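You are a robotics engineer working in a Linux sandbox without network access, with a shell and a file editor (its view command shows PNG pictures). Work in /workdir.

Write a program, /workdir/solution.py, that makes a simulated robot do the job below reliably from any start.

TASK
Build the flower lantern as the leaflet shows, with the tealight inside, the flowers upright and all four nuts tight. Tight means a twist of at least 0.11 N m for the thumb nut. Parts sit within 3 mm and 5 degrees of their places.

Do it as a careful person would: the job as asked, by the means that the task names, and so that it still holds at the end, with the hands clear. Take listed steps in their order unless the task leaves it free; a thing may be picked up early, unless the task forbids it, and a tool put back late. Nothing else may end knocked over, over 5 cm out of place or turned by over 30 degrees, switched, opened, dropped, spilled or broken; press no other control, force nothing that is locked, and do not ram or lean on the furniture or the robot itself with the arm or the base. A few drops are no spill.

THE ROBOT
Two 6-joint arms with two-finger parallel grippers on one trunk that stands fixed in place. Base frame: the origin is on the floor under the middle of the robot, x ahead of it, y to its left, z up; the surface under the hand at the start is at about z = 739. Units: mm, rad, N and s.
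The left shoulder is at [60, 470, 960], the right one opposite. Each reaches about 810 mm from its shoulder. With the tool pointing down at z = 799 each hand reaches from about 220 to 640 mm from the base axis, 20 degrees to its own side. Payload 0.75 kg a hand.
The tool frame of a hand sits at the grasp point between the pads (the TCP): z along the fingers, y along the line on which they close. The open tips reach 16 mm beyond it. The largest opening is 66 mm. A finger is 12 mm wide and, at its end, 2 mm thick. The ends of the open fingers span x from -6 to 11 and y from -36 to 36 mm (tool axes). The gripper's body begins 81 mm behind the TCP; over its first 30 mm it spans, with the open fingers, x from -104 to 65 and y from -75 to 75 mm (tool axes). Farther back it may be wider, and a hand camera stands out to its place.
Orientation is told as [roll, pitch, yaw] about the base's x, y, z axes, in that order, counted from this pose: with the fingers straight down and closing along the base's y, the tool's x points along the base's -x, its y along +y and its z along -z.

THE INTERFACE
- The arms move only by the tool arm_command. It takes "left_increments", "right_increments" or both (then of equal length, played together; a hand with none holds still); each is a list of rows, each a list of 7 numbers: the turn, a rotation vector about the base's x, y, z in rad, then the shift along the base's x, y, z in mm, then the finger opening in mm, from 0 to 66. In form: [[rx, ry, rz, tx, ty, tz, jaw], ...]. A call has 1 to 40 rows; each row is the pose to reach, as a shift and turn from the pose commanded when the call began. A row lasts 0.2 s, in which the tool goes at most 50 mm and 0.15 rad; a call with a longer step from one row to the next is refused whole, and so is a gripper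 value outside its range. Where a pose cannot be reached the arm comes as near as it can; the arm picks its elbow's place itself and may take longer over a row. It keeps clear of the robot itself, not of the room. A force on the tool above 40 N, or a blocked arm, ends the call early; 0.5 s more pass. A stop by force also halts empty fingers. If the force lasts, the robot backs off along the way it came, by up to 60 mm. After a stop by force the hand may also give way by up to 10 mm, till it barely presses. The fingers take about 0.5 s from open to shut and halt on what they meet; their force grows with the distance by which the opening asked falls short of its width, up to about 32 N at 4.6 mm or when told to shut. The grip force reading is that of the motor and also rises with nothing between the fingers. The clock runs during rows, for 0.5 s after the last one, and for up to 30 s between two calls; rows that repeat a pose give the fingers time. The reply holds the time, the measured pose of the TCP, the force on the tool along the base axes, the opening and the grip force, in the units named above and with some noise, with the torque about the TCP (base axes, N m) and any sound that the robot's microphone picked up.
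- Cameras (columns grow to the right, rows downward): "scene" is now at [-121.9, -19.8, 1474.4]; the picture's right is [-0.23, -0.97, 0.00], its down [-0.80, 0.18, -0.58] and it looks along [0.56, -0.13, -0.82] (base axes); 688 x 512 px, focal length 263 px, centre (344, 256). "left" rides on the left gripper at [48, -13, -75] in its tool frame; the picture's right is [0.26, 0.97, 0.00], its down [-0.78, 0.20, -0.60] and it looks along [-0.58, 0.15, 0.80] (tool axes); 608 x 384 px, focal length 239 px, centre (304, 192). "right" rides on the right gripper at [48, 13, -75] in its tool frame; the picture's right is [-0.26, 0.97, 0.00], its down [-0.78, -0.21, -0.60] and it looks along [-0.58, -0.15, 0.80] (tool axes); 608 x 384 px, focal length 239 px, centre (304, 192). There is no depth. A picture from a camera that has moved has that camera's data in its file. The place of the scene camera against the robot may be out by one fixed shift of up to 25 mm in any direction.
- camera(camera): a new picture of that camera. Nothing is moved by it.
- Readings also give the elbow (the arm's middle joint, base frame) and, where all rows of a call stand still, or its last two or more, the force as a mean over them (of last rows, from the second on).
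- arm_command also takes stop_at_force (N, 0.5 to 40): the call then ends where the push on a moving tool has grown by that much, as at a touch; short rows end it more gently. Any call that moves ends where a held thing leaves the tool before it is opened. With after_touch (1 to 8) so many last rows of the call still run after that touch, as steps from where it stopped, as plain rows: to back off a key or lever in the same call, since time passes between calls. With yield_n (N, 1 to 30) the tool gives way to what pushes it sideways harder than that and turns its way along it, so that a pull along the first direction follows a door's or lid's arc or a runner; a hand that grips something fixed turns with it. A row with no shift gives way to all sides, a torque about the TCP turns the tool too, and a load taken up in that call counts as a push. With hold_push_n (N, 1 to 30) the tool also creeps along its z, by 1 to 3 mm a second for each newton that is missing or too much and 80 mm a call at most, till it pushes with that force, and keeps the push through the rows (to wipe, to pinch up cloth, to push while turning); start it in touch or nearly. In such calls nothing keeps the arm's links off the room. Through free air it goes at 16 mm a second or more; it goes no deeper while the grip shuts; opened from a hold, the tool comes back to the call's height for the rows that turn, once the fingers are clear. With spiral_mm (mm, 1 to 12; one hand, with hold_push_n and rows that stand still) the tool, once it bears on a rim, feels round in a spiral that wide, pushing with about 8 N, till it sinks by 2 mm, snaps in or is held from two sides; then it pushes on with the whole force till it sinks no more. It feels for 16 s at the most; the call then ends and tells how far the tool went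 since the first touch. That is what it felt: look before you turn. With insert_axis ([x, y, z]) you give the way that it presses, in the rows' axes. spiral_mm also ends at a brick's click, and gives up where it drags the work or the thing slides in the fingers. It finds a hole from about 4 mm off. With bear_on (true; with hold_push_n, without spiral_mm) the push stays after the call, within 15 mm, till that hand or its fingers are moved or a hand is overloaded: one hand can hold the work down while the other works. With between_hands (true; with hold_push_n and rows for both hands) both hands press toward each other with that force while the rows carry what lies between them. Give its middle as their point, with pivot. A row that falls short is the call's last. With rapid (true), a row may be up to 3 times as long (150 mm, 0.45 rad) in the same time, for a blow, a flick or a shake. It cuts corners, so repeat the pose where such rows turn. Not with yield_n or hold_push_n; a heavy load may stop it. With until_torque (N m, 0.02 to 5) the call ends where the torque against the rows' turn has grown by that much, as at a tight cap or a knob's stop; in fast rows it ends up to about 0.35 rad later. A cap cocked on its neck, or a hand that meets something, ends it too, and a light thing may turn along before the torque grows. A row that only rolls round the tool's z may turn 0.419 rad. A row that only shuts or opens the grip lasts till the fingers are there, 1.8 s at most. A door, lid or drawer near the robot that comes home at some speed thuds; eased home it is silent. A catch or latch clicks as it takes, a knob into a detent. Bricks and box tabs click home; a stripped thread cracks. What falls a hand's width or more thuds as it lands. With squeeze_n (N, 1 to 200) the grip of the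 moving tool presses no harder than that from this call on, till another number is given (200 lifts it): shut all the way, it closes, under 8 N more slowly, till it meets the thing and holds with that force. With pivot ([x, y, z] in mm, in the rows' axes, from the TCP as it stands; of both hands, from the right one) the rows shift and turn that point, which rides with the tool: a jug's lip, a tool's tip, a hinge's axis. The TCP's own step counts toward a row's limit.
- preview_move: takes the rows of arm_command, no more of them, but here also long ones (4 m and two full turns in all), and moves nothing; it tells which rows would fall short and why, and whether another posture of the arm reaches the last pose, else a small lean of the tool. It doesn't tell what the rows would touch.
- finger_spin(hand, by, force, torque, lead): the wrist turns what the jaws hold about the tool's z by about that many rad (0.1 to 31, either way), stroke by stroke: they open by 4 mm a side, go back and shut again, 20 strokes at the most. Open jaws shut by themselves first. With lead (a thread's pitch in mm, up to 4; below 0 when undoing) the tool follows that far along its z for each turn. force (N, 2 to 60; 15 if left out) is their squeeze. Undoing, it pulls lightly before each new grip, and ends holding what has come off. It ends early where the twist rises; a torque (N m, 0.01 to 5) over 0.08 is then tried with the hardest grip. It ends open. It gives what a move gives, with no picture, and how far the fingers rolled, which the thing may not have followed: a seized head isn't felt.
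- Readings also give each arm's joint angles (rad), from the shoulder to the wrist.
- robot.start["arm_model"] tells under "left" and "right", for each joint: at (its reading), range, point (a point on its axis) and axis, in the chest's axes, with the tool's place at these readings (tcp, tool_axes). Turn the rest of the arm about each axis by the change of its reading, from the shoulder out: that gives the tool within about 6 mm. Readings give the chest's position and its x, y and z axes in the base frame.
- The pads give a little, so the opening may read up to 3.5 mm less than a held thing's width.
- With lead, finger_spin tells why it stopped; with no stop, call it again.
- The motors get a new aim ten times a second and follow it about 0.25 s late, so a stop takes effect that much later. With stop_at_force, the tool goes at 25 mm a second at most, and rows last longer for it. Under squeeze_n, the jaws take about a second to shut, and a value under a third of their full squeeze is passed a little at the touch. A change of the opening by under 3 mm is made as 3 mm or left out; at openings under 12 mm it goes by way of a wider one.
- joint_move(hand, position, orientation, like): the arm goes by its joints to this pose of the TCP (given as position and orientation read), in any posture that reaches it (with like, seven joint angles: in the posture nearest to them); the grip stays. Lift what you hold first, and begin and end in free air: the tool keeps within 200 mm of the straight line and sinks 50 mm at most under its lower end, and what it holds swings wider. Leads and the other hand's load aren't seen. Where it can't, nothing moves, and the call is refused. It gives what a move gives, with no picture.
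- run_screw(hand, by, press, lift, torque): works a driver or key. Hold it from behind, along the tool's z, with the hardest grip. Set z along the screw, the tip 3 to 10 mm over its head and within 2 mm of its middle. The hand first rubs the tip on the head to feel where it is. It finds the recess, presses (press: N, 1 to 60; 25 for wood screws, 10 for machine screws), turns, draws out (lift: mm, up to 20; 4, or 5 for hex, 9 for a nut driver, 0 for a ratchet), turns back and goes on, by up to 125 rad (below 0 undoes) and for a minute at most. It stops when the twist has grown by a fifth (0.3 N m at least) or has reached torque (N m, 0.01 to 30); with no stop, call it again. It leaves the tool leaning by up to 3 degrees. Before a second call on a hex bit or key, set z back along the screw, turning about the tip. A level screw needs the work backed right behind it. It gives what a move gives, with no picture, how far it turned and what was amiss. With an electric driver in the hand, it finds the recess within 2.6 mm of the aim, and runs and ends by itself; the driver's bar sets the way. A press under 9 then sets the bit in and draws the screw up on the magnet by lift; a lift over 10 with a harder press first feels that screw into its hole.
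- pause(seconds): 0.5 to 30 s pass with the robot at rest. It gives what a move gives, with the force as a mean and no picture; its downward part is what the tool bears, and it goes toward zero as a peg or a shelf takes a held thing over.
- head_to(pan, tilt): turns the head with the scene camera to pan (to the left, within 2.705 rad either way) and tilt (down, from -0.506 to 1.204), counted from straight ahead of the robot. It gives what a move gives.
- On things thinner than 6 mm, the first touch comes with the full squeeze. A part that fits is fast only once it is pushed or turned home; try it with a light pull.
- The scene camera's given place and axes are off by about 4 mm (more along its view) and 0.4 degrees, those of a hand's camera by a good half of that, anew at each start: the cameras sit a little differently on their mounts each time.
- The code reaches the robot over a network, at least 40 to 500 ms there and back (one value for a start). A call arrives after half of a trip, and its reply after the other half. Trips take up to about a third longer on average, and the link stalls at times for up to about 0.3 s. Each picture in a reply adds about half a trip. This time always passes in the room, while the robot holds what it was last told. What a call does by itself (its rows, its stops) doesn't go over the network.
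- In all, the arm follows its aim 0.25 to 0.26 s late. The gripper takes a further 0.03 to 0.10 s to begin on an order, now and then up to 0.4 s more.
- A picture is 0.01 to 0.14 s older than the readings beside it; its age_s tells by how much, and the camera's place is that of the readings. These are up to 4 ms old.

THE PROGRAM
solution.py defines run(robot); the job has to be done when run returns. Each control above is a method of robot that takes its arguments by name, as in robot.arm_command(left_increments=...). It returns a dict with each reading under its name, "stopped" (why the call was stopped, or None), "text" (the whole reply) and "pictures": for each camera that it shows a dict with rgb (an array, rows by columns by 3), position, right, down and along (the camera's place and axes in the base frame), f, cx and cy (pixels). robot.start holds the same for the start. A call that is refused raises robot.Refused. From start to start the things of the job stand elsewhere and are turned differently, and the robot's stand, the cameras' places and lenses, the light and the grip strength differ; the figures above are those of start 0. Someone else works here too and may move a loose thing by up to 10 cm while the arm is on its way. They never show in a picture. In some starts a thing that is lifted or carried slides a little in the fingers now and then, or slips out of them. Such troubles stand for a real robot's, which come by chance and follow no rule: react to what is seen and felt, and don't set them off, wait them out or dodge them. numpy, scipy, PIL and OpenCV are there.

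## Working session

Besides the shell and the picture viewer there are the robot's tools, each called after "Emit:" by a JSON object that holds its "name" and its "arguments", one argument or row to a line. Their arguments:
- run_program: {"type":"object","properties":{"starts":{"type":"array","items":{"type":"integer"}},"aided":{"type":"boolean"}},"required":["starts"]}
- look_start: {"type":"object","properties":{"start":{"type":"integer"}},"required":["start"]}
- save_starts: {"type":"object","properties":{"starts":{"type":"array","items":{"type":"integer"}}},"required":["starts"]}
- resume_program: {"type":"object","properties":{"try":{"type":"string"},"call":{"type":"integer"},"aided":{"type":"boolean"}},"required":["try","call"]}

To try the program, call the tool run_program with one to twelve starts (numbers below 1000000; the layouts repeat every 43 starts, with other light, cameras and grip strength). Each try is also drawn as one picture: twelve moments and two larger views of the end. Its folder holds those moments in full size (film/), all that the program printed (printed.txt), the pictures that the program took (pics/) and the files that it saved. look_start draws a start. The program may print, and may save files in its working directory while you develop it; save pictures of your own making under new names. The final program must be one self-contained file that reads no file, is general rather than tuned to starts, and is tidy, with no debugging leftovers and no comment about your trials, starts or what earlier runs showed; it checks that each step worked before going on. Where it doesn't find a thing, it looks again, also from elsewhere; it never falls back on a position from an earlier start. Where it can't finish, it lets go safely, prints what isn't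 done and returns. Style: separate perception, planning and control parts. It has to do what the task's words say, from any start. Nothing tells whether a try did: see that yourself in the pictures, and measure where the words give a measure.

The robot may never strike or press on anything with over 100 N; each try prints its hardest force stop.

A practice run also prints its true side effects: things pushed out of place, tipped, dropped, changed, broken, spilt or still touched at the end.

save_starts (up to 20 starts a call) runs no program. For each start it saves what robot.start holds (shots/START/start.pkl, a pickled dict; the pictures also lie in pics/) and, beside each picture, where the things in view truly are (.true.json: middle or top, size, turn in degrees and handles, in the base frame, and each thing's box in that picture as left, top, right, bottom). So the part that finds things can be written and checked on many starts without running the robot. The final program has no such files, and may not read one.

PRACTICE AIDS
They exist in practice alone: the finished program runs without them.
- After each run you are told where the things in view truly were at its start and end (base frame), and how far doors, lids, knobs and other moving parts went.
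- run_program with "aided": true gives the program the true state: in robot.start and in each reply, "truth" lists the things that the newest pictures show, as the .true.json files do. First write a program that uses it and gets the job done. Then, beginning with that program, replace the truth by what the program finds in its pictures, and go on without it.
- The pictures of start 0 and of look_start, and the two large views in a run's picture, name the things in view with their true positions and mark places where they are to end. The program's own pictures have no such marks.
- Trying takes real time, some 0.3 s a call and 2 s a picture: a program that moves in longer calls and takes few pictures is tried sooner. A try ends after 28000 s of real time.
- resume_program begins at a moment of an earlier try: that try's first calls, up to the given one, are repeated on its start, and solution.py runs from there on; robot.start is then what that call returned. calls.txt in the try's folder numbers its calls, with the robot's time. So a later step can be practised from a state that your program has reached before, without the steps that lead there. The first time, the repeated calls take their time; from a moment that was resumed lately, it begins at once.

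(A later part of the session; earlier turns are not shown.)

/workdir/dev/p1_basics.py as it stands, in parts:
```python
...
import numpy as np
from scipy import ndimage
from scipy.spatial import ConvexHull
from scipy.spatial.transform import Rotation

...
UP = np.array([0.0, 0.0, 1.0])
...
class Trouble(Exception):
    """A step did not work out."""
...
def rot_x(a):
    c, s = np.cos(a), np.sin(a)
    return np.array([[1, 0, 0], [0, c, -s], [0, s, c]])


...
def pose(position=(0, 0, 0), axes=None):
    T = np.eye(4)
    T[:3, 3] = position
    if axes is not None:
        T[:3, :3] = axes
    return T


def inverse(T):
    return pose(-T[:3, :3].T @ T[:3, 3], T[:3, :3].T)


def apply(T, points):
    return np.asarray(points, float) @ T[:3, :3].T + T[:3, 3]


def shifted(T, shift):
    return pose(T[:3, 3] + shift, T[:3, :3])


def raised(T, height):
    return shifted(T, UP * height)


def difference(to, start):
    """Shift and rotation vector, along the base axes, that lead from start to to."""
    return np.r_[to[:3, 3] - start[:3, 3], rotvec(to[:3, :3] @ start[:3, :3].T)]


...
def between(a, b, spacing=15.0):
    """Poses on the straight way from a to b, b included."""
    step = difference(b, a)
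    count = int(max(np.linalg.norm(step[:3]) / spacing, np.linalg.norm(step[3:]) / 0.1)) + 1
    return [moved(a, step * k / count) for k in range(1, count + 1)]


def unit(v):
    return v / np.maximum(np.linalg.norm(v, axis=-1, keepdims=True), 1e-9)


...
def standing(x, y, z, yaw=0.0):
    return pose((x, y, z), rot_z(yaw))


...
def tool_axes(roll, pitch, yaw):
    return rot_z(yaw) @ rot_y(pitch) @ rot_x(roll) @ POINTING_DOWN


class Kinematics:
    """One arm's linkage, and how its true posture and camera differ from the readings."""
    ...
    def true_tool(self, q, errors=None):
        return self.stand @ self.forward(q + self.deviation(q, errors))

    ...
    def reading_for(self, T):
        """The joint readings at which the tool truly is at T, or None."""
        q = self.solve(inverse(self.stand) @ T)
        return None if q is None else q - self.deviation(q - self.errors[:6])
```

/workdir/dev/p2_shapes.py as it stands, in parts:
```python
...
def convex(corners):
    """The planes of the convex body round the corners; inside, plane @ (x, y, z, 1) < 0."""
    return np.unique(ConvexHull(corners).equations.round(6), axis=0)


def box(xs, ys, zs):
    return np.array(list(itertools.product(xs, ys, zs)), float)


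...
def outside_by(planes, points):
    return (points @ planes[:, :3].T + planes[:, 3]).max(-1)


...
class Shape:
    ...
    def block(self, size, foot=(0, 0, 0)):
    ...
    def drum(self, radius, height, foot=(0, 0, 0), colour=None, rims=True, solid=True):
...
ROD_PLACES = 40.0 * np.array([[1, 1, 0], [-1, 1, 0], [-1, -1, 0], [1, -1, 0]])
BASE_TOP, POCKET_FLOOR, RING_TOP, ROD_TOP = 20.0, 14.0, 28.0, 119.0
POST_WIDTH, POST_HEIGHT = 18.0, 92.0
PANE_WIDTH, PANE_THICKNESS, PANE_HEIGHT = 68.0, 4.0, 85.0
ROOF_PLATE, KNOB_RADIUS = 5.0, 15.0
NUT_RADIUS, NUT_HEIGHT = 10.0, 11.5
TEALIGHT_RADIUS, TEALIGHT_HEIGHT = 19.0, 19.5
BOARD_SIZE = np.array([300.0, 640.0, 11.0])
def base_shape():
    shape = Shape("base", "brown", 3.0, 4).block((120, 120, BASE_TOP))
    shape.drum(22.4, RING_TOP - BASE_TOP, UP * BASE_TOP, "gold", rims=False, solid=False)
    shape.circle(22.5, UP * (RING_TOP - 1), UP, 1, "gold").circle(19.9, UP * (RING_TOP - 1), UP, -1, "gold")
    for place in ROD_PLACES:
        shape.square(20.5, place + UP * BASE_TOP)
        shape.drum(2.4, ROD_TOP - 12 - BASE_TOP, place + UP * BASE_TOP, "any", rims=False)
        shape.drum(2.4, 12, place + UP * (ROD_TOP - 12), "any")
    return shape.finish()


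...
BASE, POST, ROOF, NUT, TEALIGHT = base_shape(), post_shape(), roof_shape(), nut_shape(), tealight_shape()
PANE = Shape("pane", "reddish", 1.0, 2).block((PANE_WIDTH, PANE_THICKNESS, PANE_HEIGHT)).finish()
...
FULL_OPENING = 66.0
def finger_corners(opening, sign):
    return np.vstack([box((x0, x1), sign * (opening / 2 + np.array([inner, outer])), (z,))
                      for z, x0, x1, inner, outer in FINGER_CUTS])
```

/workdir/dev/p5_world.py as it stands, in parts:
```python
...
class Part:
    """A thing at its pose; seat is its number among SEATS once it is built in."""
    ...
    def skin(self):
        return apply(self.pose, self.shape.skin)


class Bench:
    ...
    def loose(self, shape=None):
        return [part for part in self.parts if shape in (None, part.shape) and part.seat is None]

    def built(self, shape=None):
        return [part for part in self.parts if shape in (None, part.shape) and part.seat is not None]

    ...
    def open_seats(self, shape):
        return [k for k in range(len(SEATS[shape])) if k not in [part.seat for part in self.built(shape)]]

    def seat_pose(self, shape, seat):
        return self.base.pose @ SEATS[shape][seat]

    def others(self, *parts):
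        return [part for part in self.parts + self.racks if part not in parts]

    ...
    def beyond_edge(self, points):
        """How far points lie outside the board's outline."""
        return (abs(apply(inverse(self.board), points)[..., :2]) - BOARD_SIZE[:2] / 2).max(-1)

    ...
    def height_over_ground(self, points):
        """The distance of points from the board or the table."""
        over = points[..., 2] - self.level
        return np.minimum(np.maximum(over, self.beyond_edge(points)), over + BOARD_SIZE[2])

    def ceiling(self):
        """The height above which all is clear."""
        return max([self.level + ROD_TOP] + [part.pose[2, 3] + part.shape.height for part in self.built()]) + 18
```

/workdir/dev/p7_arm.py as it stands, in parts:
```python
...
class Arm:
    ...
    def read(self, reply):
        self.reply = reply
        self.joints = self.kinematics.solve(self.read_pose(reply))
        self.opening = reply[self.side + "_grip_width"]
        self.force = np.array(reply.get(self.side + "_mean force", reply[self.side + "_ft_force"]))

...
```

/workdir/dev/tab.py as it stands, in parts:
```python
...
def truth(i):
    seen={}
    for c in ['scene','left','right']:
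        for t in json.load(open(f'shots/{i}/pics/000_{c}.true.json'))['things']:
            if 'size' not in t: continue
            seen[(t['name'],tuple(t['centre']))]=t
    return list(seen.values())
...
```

```bash
cd /workdir; cp -r dev /tmp/dev_ctx4 2>/dev/null; cat > dev/p6_plan.py <<'E'


# ======================================================================================
# Planning: hands, grips, places and ways
# ======================================================================================

HAND_BLOCKS = (box((-25, 25), (-75, 75), (-100, -73)),     # the fingers' rail
               box((40, 65), (-33, 33), (-115, -72)),      # the camera
               box((-110, 65), (-28, 28), (-140, -93)),    # the brackets
               box((-35, 35), (-35, 35), (-240, -100)))    # the wrist
LEAST_JOINTS = np.array([-2.0, -1.6, 0.1, -2.6, 0.3, -2.9])
MOST_JOINTS = np.array([2.0, 1.15, 2.9, 2.6, 2.1, 2.9])
WRIST_REACH = 592.0
STAND_OFF = 45.0  # from where a thing is looked at before it is gripped
LIFT = 25.0


@functools.lru_cache
def hand_model(opening):
    """The planes of the hand's convex pieces, and points along their edges."""
    fingers = [finger_corners(opening, sign) for sign in (-1, 1)]
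    halfway = [np.unique((corners[:, None] + corners).reshape(-1, 3) / 2, axis=0) for corners in HAND_BLOCKS]
    return [convex(corners) for corners in (*fingers, *HAND_BLOCKS)], np.vstack(fingers + halfway)


class Grip:
    """A way to hold a shape: the tool's pose in the shape's frame, and the width between the pads."""

    def __init__(self, point, in_tool, width, tilt, yaw=0.0, gap=9.0):
        self.tool = pose(point, tool_axes(0, -tilt, yaw)) @ pose(-np.array(in_tool, float))
        self.held = inverse(self.tool)
        self.point, self.width, self.tilt = point, width, tilt
        self.opening = min(FULL_OPENING, width + 2 * gap)


def tilts(least, most):
    return np.radians([t for t in (*range(-90, -10, 10), *range(-10, 30, 5), *range(30, 91, 10)) if least <= t <= most])


GRIPS = {
    POST: [Grip(UP * (POST_HEIGHT - 15), (2, 0, 4 if abs(t) < 0.65 else 11), POST_WIDTH, t) for t in tilts(-60, 60)],
    PANE: [Grip(UP * (PANE_HEIGHT - 12), (2, 0, 2), PANE_THICKNESS, t) for t in tilts(-30, 40)],
    ROOF: [Grip(UP * 22, (1, 0, 6), 2 * KNOB_RADIUS, t, yaw) for t in tilts(0, 30) for yaw in np.arange(4) * np.pi / 8],
    NUT: [Grip(UP * NUT_HEIGHT / 2, (0, 0, 12.5), 2 * NUT_RADIUS, t, gap=7) for t in tilts(-60, 60)],
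    TEALIGHT: [Grip(UP * 15, (1.5, 0, 11), 2 * TEALIGHT_RADIUS, t) for t in tilts(-60, 60)],
}
MOST_TILT = {TEALIGHT: 0.1, POST: 0.6, PANE: 0.6, ROOF: 0.6, NUT: 0.0}
BUILDING_GRIPS = {shape: [grip for grip in grips if abs(grip.tilt) <= MOST_TILT[shape]] for shape, grips in GRIPS.items()}


@functools.lru_cache
def symmetries(shape, upright=False):
    """The poses at which a shape looks as it does at the origin."""
    count = shape.turns or 24
    turns = [standing(0, 0, 0, k * 2 * np.pi / count) for k in range(count)]
    if shape in (POST, NUT) and not upright:
        turns += [pose(UP * shape.height, rot_x(np.pi)) @ turn for turn in turns]
    return np.array(turns)


def backed(T, distance):
    return T @ pose((0, 0, -distance))


def wrists(tools):
    return tools[..., :3, 3] - Kinematics.HAND * tools[..., :3, 2]


def stretch_cost(distance, limit=WRIST_REACH):
    return np.where(distance < limit, (np.maximum(distance - 545, 0) / 25) ** 2, np.inf)


def lean_cost(tools):
    lean = np.arccos(np.clip(-tools[..., 2, 2], -1, 1))
    return np.where(lean < 1.1, (lean / 0.4) ** 2, np.inf)


class Planner:
    """Chooses hands, grips, places and ways; a cost of infinity stands for impossible."""

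    def __init__(self, bench, kinematics):
        self.bench, self.kinematics = bench, kinematics

    def shoulder(self, side):
        return apply(self.kinematics[side].stand, self.kinematics[side].shoulder)

    def stretch(self, side, points):
        return np.linalg.norm(points - self.shoulder(side), axis=-1)

    def obstacles(self, *without):
        return np.vstack([part.skin for part in self.bench.others(*without)])

    def clearance(self, T, opening, obstacles):
        """How far the hand at T stays from the obstacles' points, the ground and the leaflet."""
        solids, corners = hand_model(round(opening))
        corners = apply(T, corners)
        on_board = apply(inverse(self.bench.board), corners)
        behind = BOARD_SIZE[0] / 2 + 45 + 0.5 * on_board[:, 2].clip(0) - on_board[:, 0]
        least = min(behind.min(), 3 * self.bench.height_over_ground(corners).min())
        points = obstacles[(obstacles > corners.min(0) - 20).all(1) & (obstacles < corners.max(0) + 20).all(1)]
        if len(points):
            points = apply(inverse(T), points)
            least = min(least, *(outside_by(planes, points).min() for planes in solids))
        return least

    def posture_cost(self, side, T):
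        q = self.kinematics[side].reading_for(T)
        if q is None or (q < LEAST_JOINTS).any() or (q > MOST_JOINTS).any():
            return np.inf
        return 0.15 * q[5] ** 2 + 0.3 * q[3] ** 2

    def rough_costs(self, side, tools, shifts, back):
        """The cost of reaching the tool poses, also shifted by each of the shifts and backed by back."""
        points = [wrists(tools), wrists(backed(tools, back)), *(wrists(tools) + shift for shift in shifts)]
        return stretch_cost(self.stretch(side, np.array(points)).max(0)) + lean_cost(tools)

    def best_tool(self, side, tools, shifts, opening, obstacles, back=0.0):
        """The cost of the cheapest of the tool poses, and that pose."""
        costs, best = self.rough_costs(side, tools, shifts, back), (np.inf, None)
        for k in np.argsort(costs):
            if costs[k] >= best[0]:
                break
            cost = costs[k] + max(self.posture_cost(side, T) for T in (tools[k], shifted(tools[k], shifts[-1])))
            if cost < best[0]:
                room = min(self.clearance(backed(tools[k], d), opening, obstacles) for d in {0, back / 2, back})
                cost += (6 / room) ** 2 if room > 1.5 else np.inf
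                if cost < best[0]:
                    best = cost, tools[k]
        return best

    def taking(self, side, part, grip, obstacles):
        """The cost of taking a part with a grip, and the tool's pose for it."""
        tools = part.pose @ symmetries(part.shape) @ grip.tool
        return self.best_tool(side, tools, [LIFT * UP], grip.opening, obstacles, STAND_OFF)

    def putting(self, side, shape, places, held, width, obstacles, lift=LIFT):
        """The cost of putting a shape, at held in the tool's frame, on the best of the places."""
        tools = np.vstack([place @ symmetries(shape, True) @ inverse(held) for place in places])
        return self.best_tool(side, tools, [lift * UP], width + 5, obstacles)

    def building(self, side, shape, seat, held, width, obstacles):
        height = 5 if shape is NUT else 0
        place = raised(self.bench.seat_pose(shape, seat), height)
        return self.putting(side, shape, [place], held, width, obstacles, ENTRY[shape] + 12 - height)

    def building_options(self, shape):
        """For each open seat, the hardest first, the (cost, side, grip) with which it can be filled."""
        obstacles, options = self.obstacles(), {}
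        for seat in self.bench.open_seats(shape):
            ways = [(self.building(side, shape, seat, grip.held, grip.width, obstacles)[0], side, grip)
                    for side in SIDES for grip in BUILDING_GRIPS[shape]]
            options[seat] = sorted((way for way in ways if way[0] < np.inf), key=lambda way: way[0])
        return dict(sorted(options.items(), key=lambda item: -item[1][0][0] if item[1] else 0))

    def direct(self, parts, ways):
        """The cheapest (part, side, grip) that takes one of the parts in one of the ways, or None."""
        best = np.inf, None
        for part in parts:
            obstacles = self.obstacles(part)
            for cost, side, grip in ways:
                if cost < best[0]:
                    cost += self.taking(side, part, grip, obstacles)[0]
                    if cost < best[0]:
                        best = cost, (part, side, grip)
        return best[1]

    def spots(self, part, reserved):
        """Free places for a part on the board, clear of the reserved points too, and the cost of their crowding."""
        bench, shape = self.bench, part.shape
        places = apply(bench.board, box(np.arange(-135, 136, 15), np.arange(-300, 301, 15), (0,)))
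        points = np.vstack([self.obstacles(part), reserved])
        room, tall_room = (KDTree(p[:, :2]).query(places[:, :2])[0] - shape.radius
                           for p in (points, points[points[:, 2] > bench.level + 60]))
        free = (room > 15) & (bench.beyond_edge(places) < -min(shape.radius + 4.5, 40))
        return places[free], (20 / room[free]) ** 2 + (70 / (tall_room[free] + shape.radius)) ** 2

    def reach_costs(self, side, places, held, limit):
        """Roughly the cost of having a part at the places, with the hand leaning the best way."""
        wrist, away = wrists(inverse(held)), places - self.shoulder(side)
        distance = np.hypot(np.hypot(away[:, 0], away[:, 1]) - np.hypot(*wrist[:2]), away[:, 2] + wrist[2] + LIFT)
        return stretch_cost(distance, limit) + lean_cost(inverse(held))

    def setting_down(self, part, holds, users, reserved):
        """The cheapest (cost, index of the hold, place) to set a part down from one of the holds
        (cost, side, held, width), if possible where one of the users (side, grip) can take it."""
        shape, obstacles, best = part.shape, self.obstacles(part), (np.inf, None, None)
        places, crowding = self.spots(part, reserved)
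        later = np.min([self.reach_costs(side, places, grip.held, np.inf) for side, grip in users], 0)
        costs = np.array([cost + self.reach_costs(side, places, held, WRIST_REACH) for cost, side, held, _ in holds])
        yaws = np.arange(4) * np.pi / 8 if shape.turns else [0]
        for k in np.argsort(costs.min(0) + crowding + later)[:80]:
            if costs[:, k].min() + crowding[k] + later[k] > best[0] - 2:
                break
            for index in np.argsort(costs[:, k])[:3]:
                cost, side, held, width = holds[index]
                putting, tool = self.putting(side, shape, [standing(*places[k], yaw) for yaw in yaws], held, width, obstacles)
                if tool is not None:
                    there = Part(shape, tool @ held)
                    taking = min(self.taking(user, there, grip, obstacles)[0] for user, grip in users)
                    cost += putting + crowding[k] + min(taking, later[k] + 15)
                    best = min(best, (cost, index, there.pose), key=lambda plan: plan[0])
        return best

    def shifting(self, part, users, reserved):
        """The cheapest (cost, part, side, grip, place) to take a part and set it down, see setting_down."""
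        obstacles = self.obstacles(part)
        takes = [(self.taking(side, part, grip, obstacles)[0], side, grip) for side in SIDES for grip in GRIPS[part.shape]]
        holds = [(cost, side, grip.held, grip.width) for cost, side, grip in takes]
        cost, index, place = self.setting_down(part, holds, users, reserved)
        return (cost, part, *takes[index or 0][1:], place)

    def handles(self):
        """The grips by which the lantern can be dragged, in lists of one width."""
        bench, leans = self.bench, np.radians(np.arange(-40, 41, 10))
        if bench.built(ROOF):
            return [[Grip(UP * (POST_TOP + 22), (1, 0, 6), 2 * KNOB_RADIUS, t, k * np.pi / 8) for t in tilts(0, 30) for k in range(16)]]
        handles = []
        for seat, place in enumerate(ROD_PLACES):
            height, depth, width, turns = ((ROD_TOP - 5, 12, ROD_WIDTH, 16) if bench.built(PANE) else
                                           (65, 4, ROD_WIDTH, 16) if seat in bench.open_seats(POST) else (85, 4, POST_WIDTH, 4))
            handles.append([Grip(place + UP * height, (2, 0, depth), width, t, 2 * np.pi * k / turns) for t in leans for k in range(turns)])
        return handles

    def dragging(self, route):
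        """The (side, grip, route) to drag the lantern along the route, or along as much of it as can be."""
        base, lantern = self.bench.base.pose, self.bench.lantern()
        passed = self.obstacles(*lantern)[::5]
        passed = passed[passed[:, 2] > self.bench.level + 35]
        while len(route) > 1:
            obstacles = np.vstack([*(part.skin for part in lantern), *(passed - shift for shift in route)])
            options = []
            for side, grips in itertools.product(SIDES, self.handles()):
                tools = base @ np.array([grip.tool for grip in grips])
                cost, tool = self.best_tool(side, tools, route + LIFT * UP, grips[0].opening, obstacles, STAND_OFF)
                if tool is not None:
                    leading = unit(apply(base, grips[0].point) - base[:3, 3])[:2] @ unit(route[-1])[:2]
                    options.append((cost - leading, side, grips[abs(tools - tool).sum((1, 2)).argmin()]))
            if options:
                return (*min(options, key=lambda option: option[0])[1:], route)
            route = route[:len(route) * 3 // 4]
        raise Trouble("the lantern can't be dragged")

    def aloft(self, side, T, load):
        """T raised till the hand and load, points in its frame, are over all on the bench, and
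        drawn toward the shoulder as far as that needs."""
        lowest = apply(T, np.vstack([hand_model(round(FULL_OPENING))[1], load]))[:, 2].min()
        T = raised(T, max(0, self.bench.ceiling() - lowest))
        inward = unit((self.shoulder(side) - wrists(T)) * [1, 1, 0])
        while self.stretch(side, wrists(T)) > WRIST_REACH + 4:
            T = shifted(T, 2 * inward)
        return T

    def way(self, side, start, goal, load):
        """Tool poses that lead from start to goal: up, across and down, unless it is near."""
        step = difference(goal, start)
        if np.hypot(*step[:2]) < 12 and np.linalg.norm(step[3:]) < 0.12:
            return between(start, goal)
        kinematics = self.kinematics[side]
        up, over = (self.aloft(side, T, load) for T in (start, goal))
        a, b = (kinematics.reading_for(T) for T in (up, over))
        across = [self.aloft(side, kinematics.true_tool(q), load) for q in np.linspace(a, b, 2 + int(abs(b - a).max() / 0.15))]
        return between(start, up) + across[1:] + between(over, goal)


# ======================================================================================
# Planning: where the lantern stands
# ======================================================================================

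class Sites:
    """The arms reach over the lantern only on some of the board. This plans, on a grid of shifts
    from its present place, where it stands for each of the leaflet's steps that are left."""

    GRID = 20.0
    SHIFT_COST = 3.0        # of moving the lantern or another part
    PASSING, STANDING = 16.0, 45.0  # the room that it needs from loose parts

    def __init__(self, planner):
        self.planner, self.bench = planner, planner.bench
        self.base = self.bench.base.pose
        shifts = box(np.arange(-300, 301, self.GRID), np.arange(-600, 601, self.GRID), (0,))
        self.shifts = shifts[np.argsort(np.linalg.norm(shifts, axis=1))]
        room = np.minimum(-self.bench.beyond_edge(self.base[:3, 3] + self.shifts) - 62,
                          np.min([self.gaps(part.skin[::9]) for part in self.bench.racks + self.bench.loose(PANE)], 0) - 20)
        allowed = room >= min(0, room[0] - 2)
        self.shifts, self.cramped = self.shifts[allowed], -0.2 * room[allowed].clip(max=0)
        self.gap_to = {part: self.gaps(part.skin[::5]) for part in self.bench.loose() if part.shape not in (BASE, PANE)}

    def gaps(self, points):
        """How far the nearest of the points lies outside the base's outline, at each shift."""
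        local = apply(inverse(self.base), points)[:, :2]
        return KDTree(local).query((self.shifts @ self.base[:3, :3])[:, :2], p=np.inf)[0] - BASE_SIDE / 2

    def filling_costs(self, side, shape, seat, grip, lantern):
        """The cost of filling a seat, at each shift."""
        height = 5 if shape is NUT else 0
        tools = raised(self.bench.seat_pose(shape, seat), height) @ symmetries(shape, True) @ grip.tool
        points = wrists(tools) + UP * (ENTRY[shape] + 12 - height) + self.shifts[:, None]
        distance = self.planner.stretch(side, points)
        costs = np.where(distance < WRIST_REACH, (np.maximum(distance - 565, 0) / 18) ** 2, np.inf) + 0.1 * lean_cost(tools)
        clear = [np.isfinite(costs[:, k]).any() and self.planner.clearance(T, grip.width + 5, lantern) > 3 for k, T in enumerate(tools)]
        return costs[:, clear].min(1, initial=np.inf)

    def fetching_costs(self, side, part, grip, top):
        """The cost of taking a part from beside the lantern, which is as high as top, at each shift."""
        tools = part.pose @ symmetries(part.shape) @ grip.tool
        costs = np.full(len(self.shifts), np.inf if part.shape is PANE else self.SHIFT_COST)
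        for T, cost in zip(tools, self.planner.rough_costs(side, tools, [LIFT * UP], STAND_OFF)):
            if cost < np.inf:
                points = apply(T, hand_model(round(grip.opening))[1])
                costs = np.minimum(costs, np.where(self.gaps(points[points[:, 2] < top + 8]) > 0, 0.1 * cost, np.inf))
        return costs

    def step_costs(self, shape):
        """The cost of building in what is left of a shape, at each shift."""
        bench = self.bench
        earlier = list(SEATS)[:list(SEATS).index(shape)]
        lantern = np.vstack([bench.base.skin, *(apply(self.base @ seat, other.skin) for other in earlier for seat in SEATS[other])])
        seats, parts = bench.open_seats(shape), bench.loose(shape)
        table = np.full((len(seats), len(seats), len(self.shifts)), np.inf)
        for side, grip in itertools.product(SIDES, BUILDING_GRIPS[shape]):
            filling = np.array([self.filling_costs(side, shape, seat, grip, lantern) for seat in seats])
            fetching = np.zeros_like(filling)
            for row, part in zip(fetching, parts):
                row += self.fetching_costs(side, part, grip, bench.level + ROD_TOP)
            table = np.minimum(table, fetching[:, None] + filling)
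        orders = itertools.permutations(range(len(seats)))
        return np.min([table[range(len(seats)), order].sum(0) for order in orders], 0).clip(max=1000) + self.cramped

    def move_costs(self, shape):
        """The cost of moving the lantern from each shift to each before a step, and the shift passed last on the way."""
        later = list(SEATS)[list(SEATS).index(shape):]
        gaps = np.array([np.full(len(self.shifts), np.inf), *(gap for part, gap in self.gap_to.items() if part.shape in later)]).T
        hit = (gaps < self.PASSING).astype(float)
        lengths = np.linalg.norm(self.shifts[:, None] - self.shifts, axis=2)
        steps = np.where(lengths < 1.5 * self.GRID, lengths / 300 + self.SHIFT_COST * (1 - hit) @ hit.T, 0)
        costs, before = dijkstra(steps, return_predecessors=True)
        costs += self.SHIFT_COST * (((gaps < self.STANDING) & (hit == 0)).sum(1) + (4 if PANE not in later or self.bench.built(PANE) else 1))
        np.fill_diagonal(costs, 0)
        return costs, before

    def routes(self):
        """For each step that is left, the indices of the shifts along which the lantern moves before it."""
        value, choices = 0, []
        for shape in reversed([shape for shape in SEATS if self.bench.open_seats(shape)]):
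            costs, before = self.move_costs(shape)
            costs += value + self.step_costs(shape)
            value = costs.min(1)
            choices.insert(0, (costs.argmin(1), before))
        here, routes = 0, []
        for goals, before in choices:
            route = [goals[here]]
            while route[0] != here:
                route.insert(0, before[here, route[0]])
            here = route[-1]
            routes.append(route)
        log("sites %.1f" % value[0], [tuple((self.base[:2, 3] + self.shifts[r[-1]][:2]).round().astype(int).tolist()) for r in routes])
        return routes

    def blockers(self, route):
        return [part for part, gap in self.gap_to.items()
                if gap[route[1:]].min() < min(self.PASSING, gap[0] - 1) or gap[route[-1]] < self.STANDING]

    def reserved(self, routes):
        """Points that mark the room which the lantern is going to need."""
        outline = apply(self.base, box(*[np.linspace(-BASE_SIDE / 2, BASE_SIDE / 2, 7)] * 2, (0,)))
        standing_room = self.base[:3, 3] + 1.6 * (outline - self.base[:3, 3])
        return np.vstack([*(outline + 1.0 * self.shifts[k] for route in routes for k in route),
                          *(standing_room + self.shifts[route[-1]] for route in routes if len(route) > 1),
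                          outline + self.shifts[routes[-1][-1]] + UP * ROD_TOP])
E
python3 - <<'E'
def sub(f,a,b):
    s=open(f).read(); assert a in s,(f,a); open(f,'w').write(s.replace(a,b))
sub('dev/p1_basics.py','''from scipy import ndimage
from scipy.spatial import ConvexHull
''','''from scipy.sparse.csgraph import dijkstra
from scipy.spatial import ConvexHull, KDTree
''')
sub('dev/p2_shapes.py','BASE_TOP, POCKET_FLOOR, RING_TOP, ROD_TOP = 20.0, 14.0, 28.0, 119.0','BASE_SIDE, BASE_TOP, POCKET_FLOOR, RING_TOP = 120.0, 20.0, 14.0, 28.0\nROD_WIDTH, ROD_TOP = 4.8, 119.0')
sub('dev/p2_shapes.py','block((120, 120, BASE_TOP))','block((BASE_SIDE, BASE_SIDE, BASE_TOP))')
sub('dev/p2_shapes.py','shape.drum(2.4, ROD_TOP','shape.drum(ROD_WIDTH / 2, ROD_TOP')
sub('dev/p2_shapes.py','shape.drum(2.4, 12','shape.drum(ROD_WIDTH / 2, 12')
sub('dev/p6_plan.py','outline + 1.0 * self.shifts[k]','outline + self.shifts[k]')
E
grep -n ndimage dev/p*.py; cat dev/tab.py; python3 - <<'E'
import sys; sys.path.insert(0,'/workdir/dev')
from tab import truth
import json
T=truth(23); print(json.dumps([t for t in T if 'nut' in t['name']][:2])); print({t['name'] for t in T})
print(max(t['tilt'] for n in range(43) for t in truth(n) if t['name'] in('flower pane','grooved post','lantern roof','lantern base')))
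print([ (n,[sum(t['name']==k for t in truth(n)) for k in ('flower pane','grooved post','lantern roof','lantern base','thumb nut','battery tealight')]) for n in range(43) if [sum(t['name']==k for t in truth(n)) for k in ('flower pane','grooved post','lantern roof','lantern base','thumb nut','battery tealight')]!=[4,4,1,1,4,1]])
E
```

```text
import json
def truth(i):
    seen={}
    for c in ['scene','left','right']:
        for t in json.load(open(f'shots/{i}/pics/000_{c}.true.json'))['things']:
            if 'size' not in t: continue
            seen[(t['name'],tuple(t['centre']))]=t
    return list(seen.values())
if __name__=='__main__':
  for i in range(46):
    T=truth(i)
    g=lambda n:[t for t in T if t['name']==n]
    if not g('lantern making board'): print(i,'NO BOARD',[(t['name'],t['centre']) for t in T]); continue
    b=g('lantern making board')[0]
    f=lambda t:"(%d,%d,%d y%d t%d)"%(*t['centre'],t['yaw'],t['tilt'])
    print(i,'board',f(b),'base',*map(f,g('lantern base')),'roof',*map(f,g('lantern roof')),'tea',*map(f,g('battery tealight')))
    print('      nuts',*map(f,g('thumb nut')), 'npost',len(g('grooved post')),'npane',len(g('flower pane')), set(t['name'] for t in T)-{'lantern making board','lantern base','lantern roof','battery tealight','thumb nut','grooved post','flower pane'})
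    rel=sorted((round(t['centre'][0]-b['centre'][0]),round(t['centre'][1]-b['centre'][1]),t['yaw'],t['tilt']) for t in g('grooved post')+g('flower pane'))
    if i==0: rel0=rel; print(rel)
    elif rel!=rel0: print('      ',rel)
[{"name": "thumb nut", "centre": [217.0, -113.0, 750.0], "size": [19.0, 19.0, 12.0], "yaw": 86.0, "tilt": 43, "foot_top_z": [739.0, 762.0]}, {"name": "thumb nut", "centre": [380.0, -118.0, 756.0], "size": [19.0, 19.0, 12.0], "yaw": 48.0, "tilt": 0, "foot_top_z": [750.0, 762.0], "box": [324, 84, 339, 101]}]
{'lantern making board', 'lantern base', 'lantern roof', 'flower pane', 'battery tealight', 'thumb nut', 'grooved post'}
2
[(3, [4, 4, 1, 1, 3, 1]), (26, [4, 4, 1, 1, 3, 1])]
```

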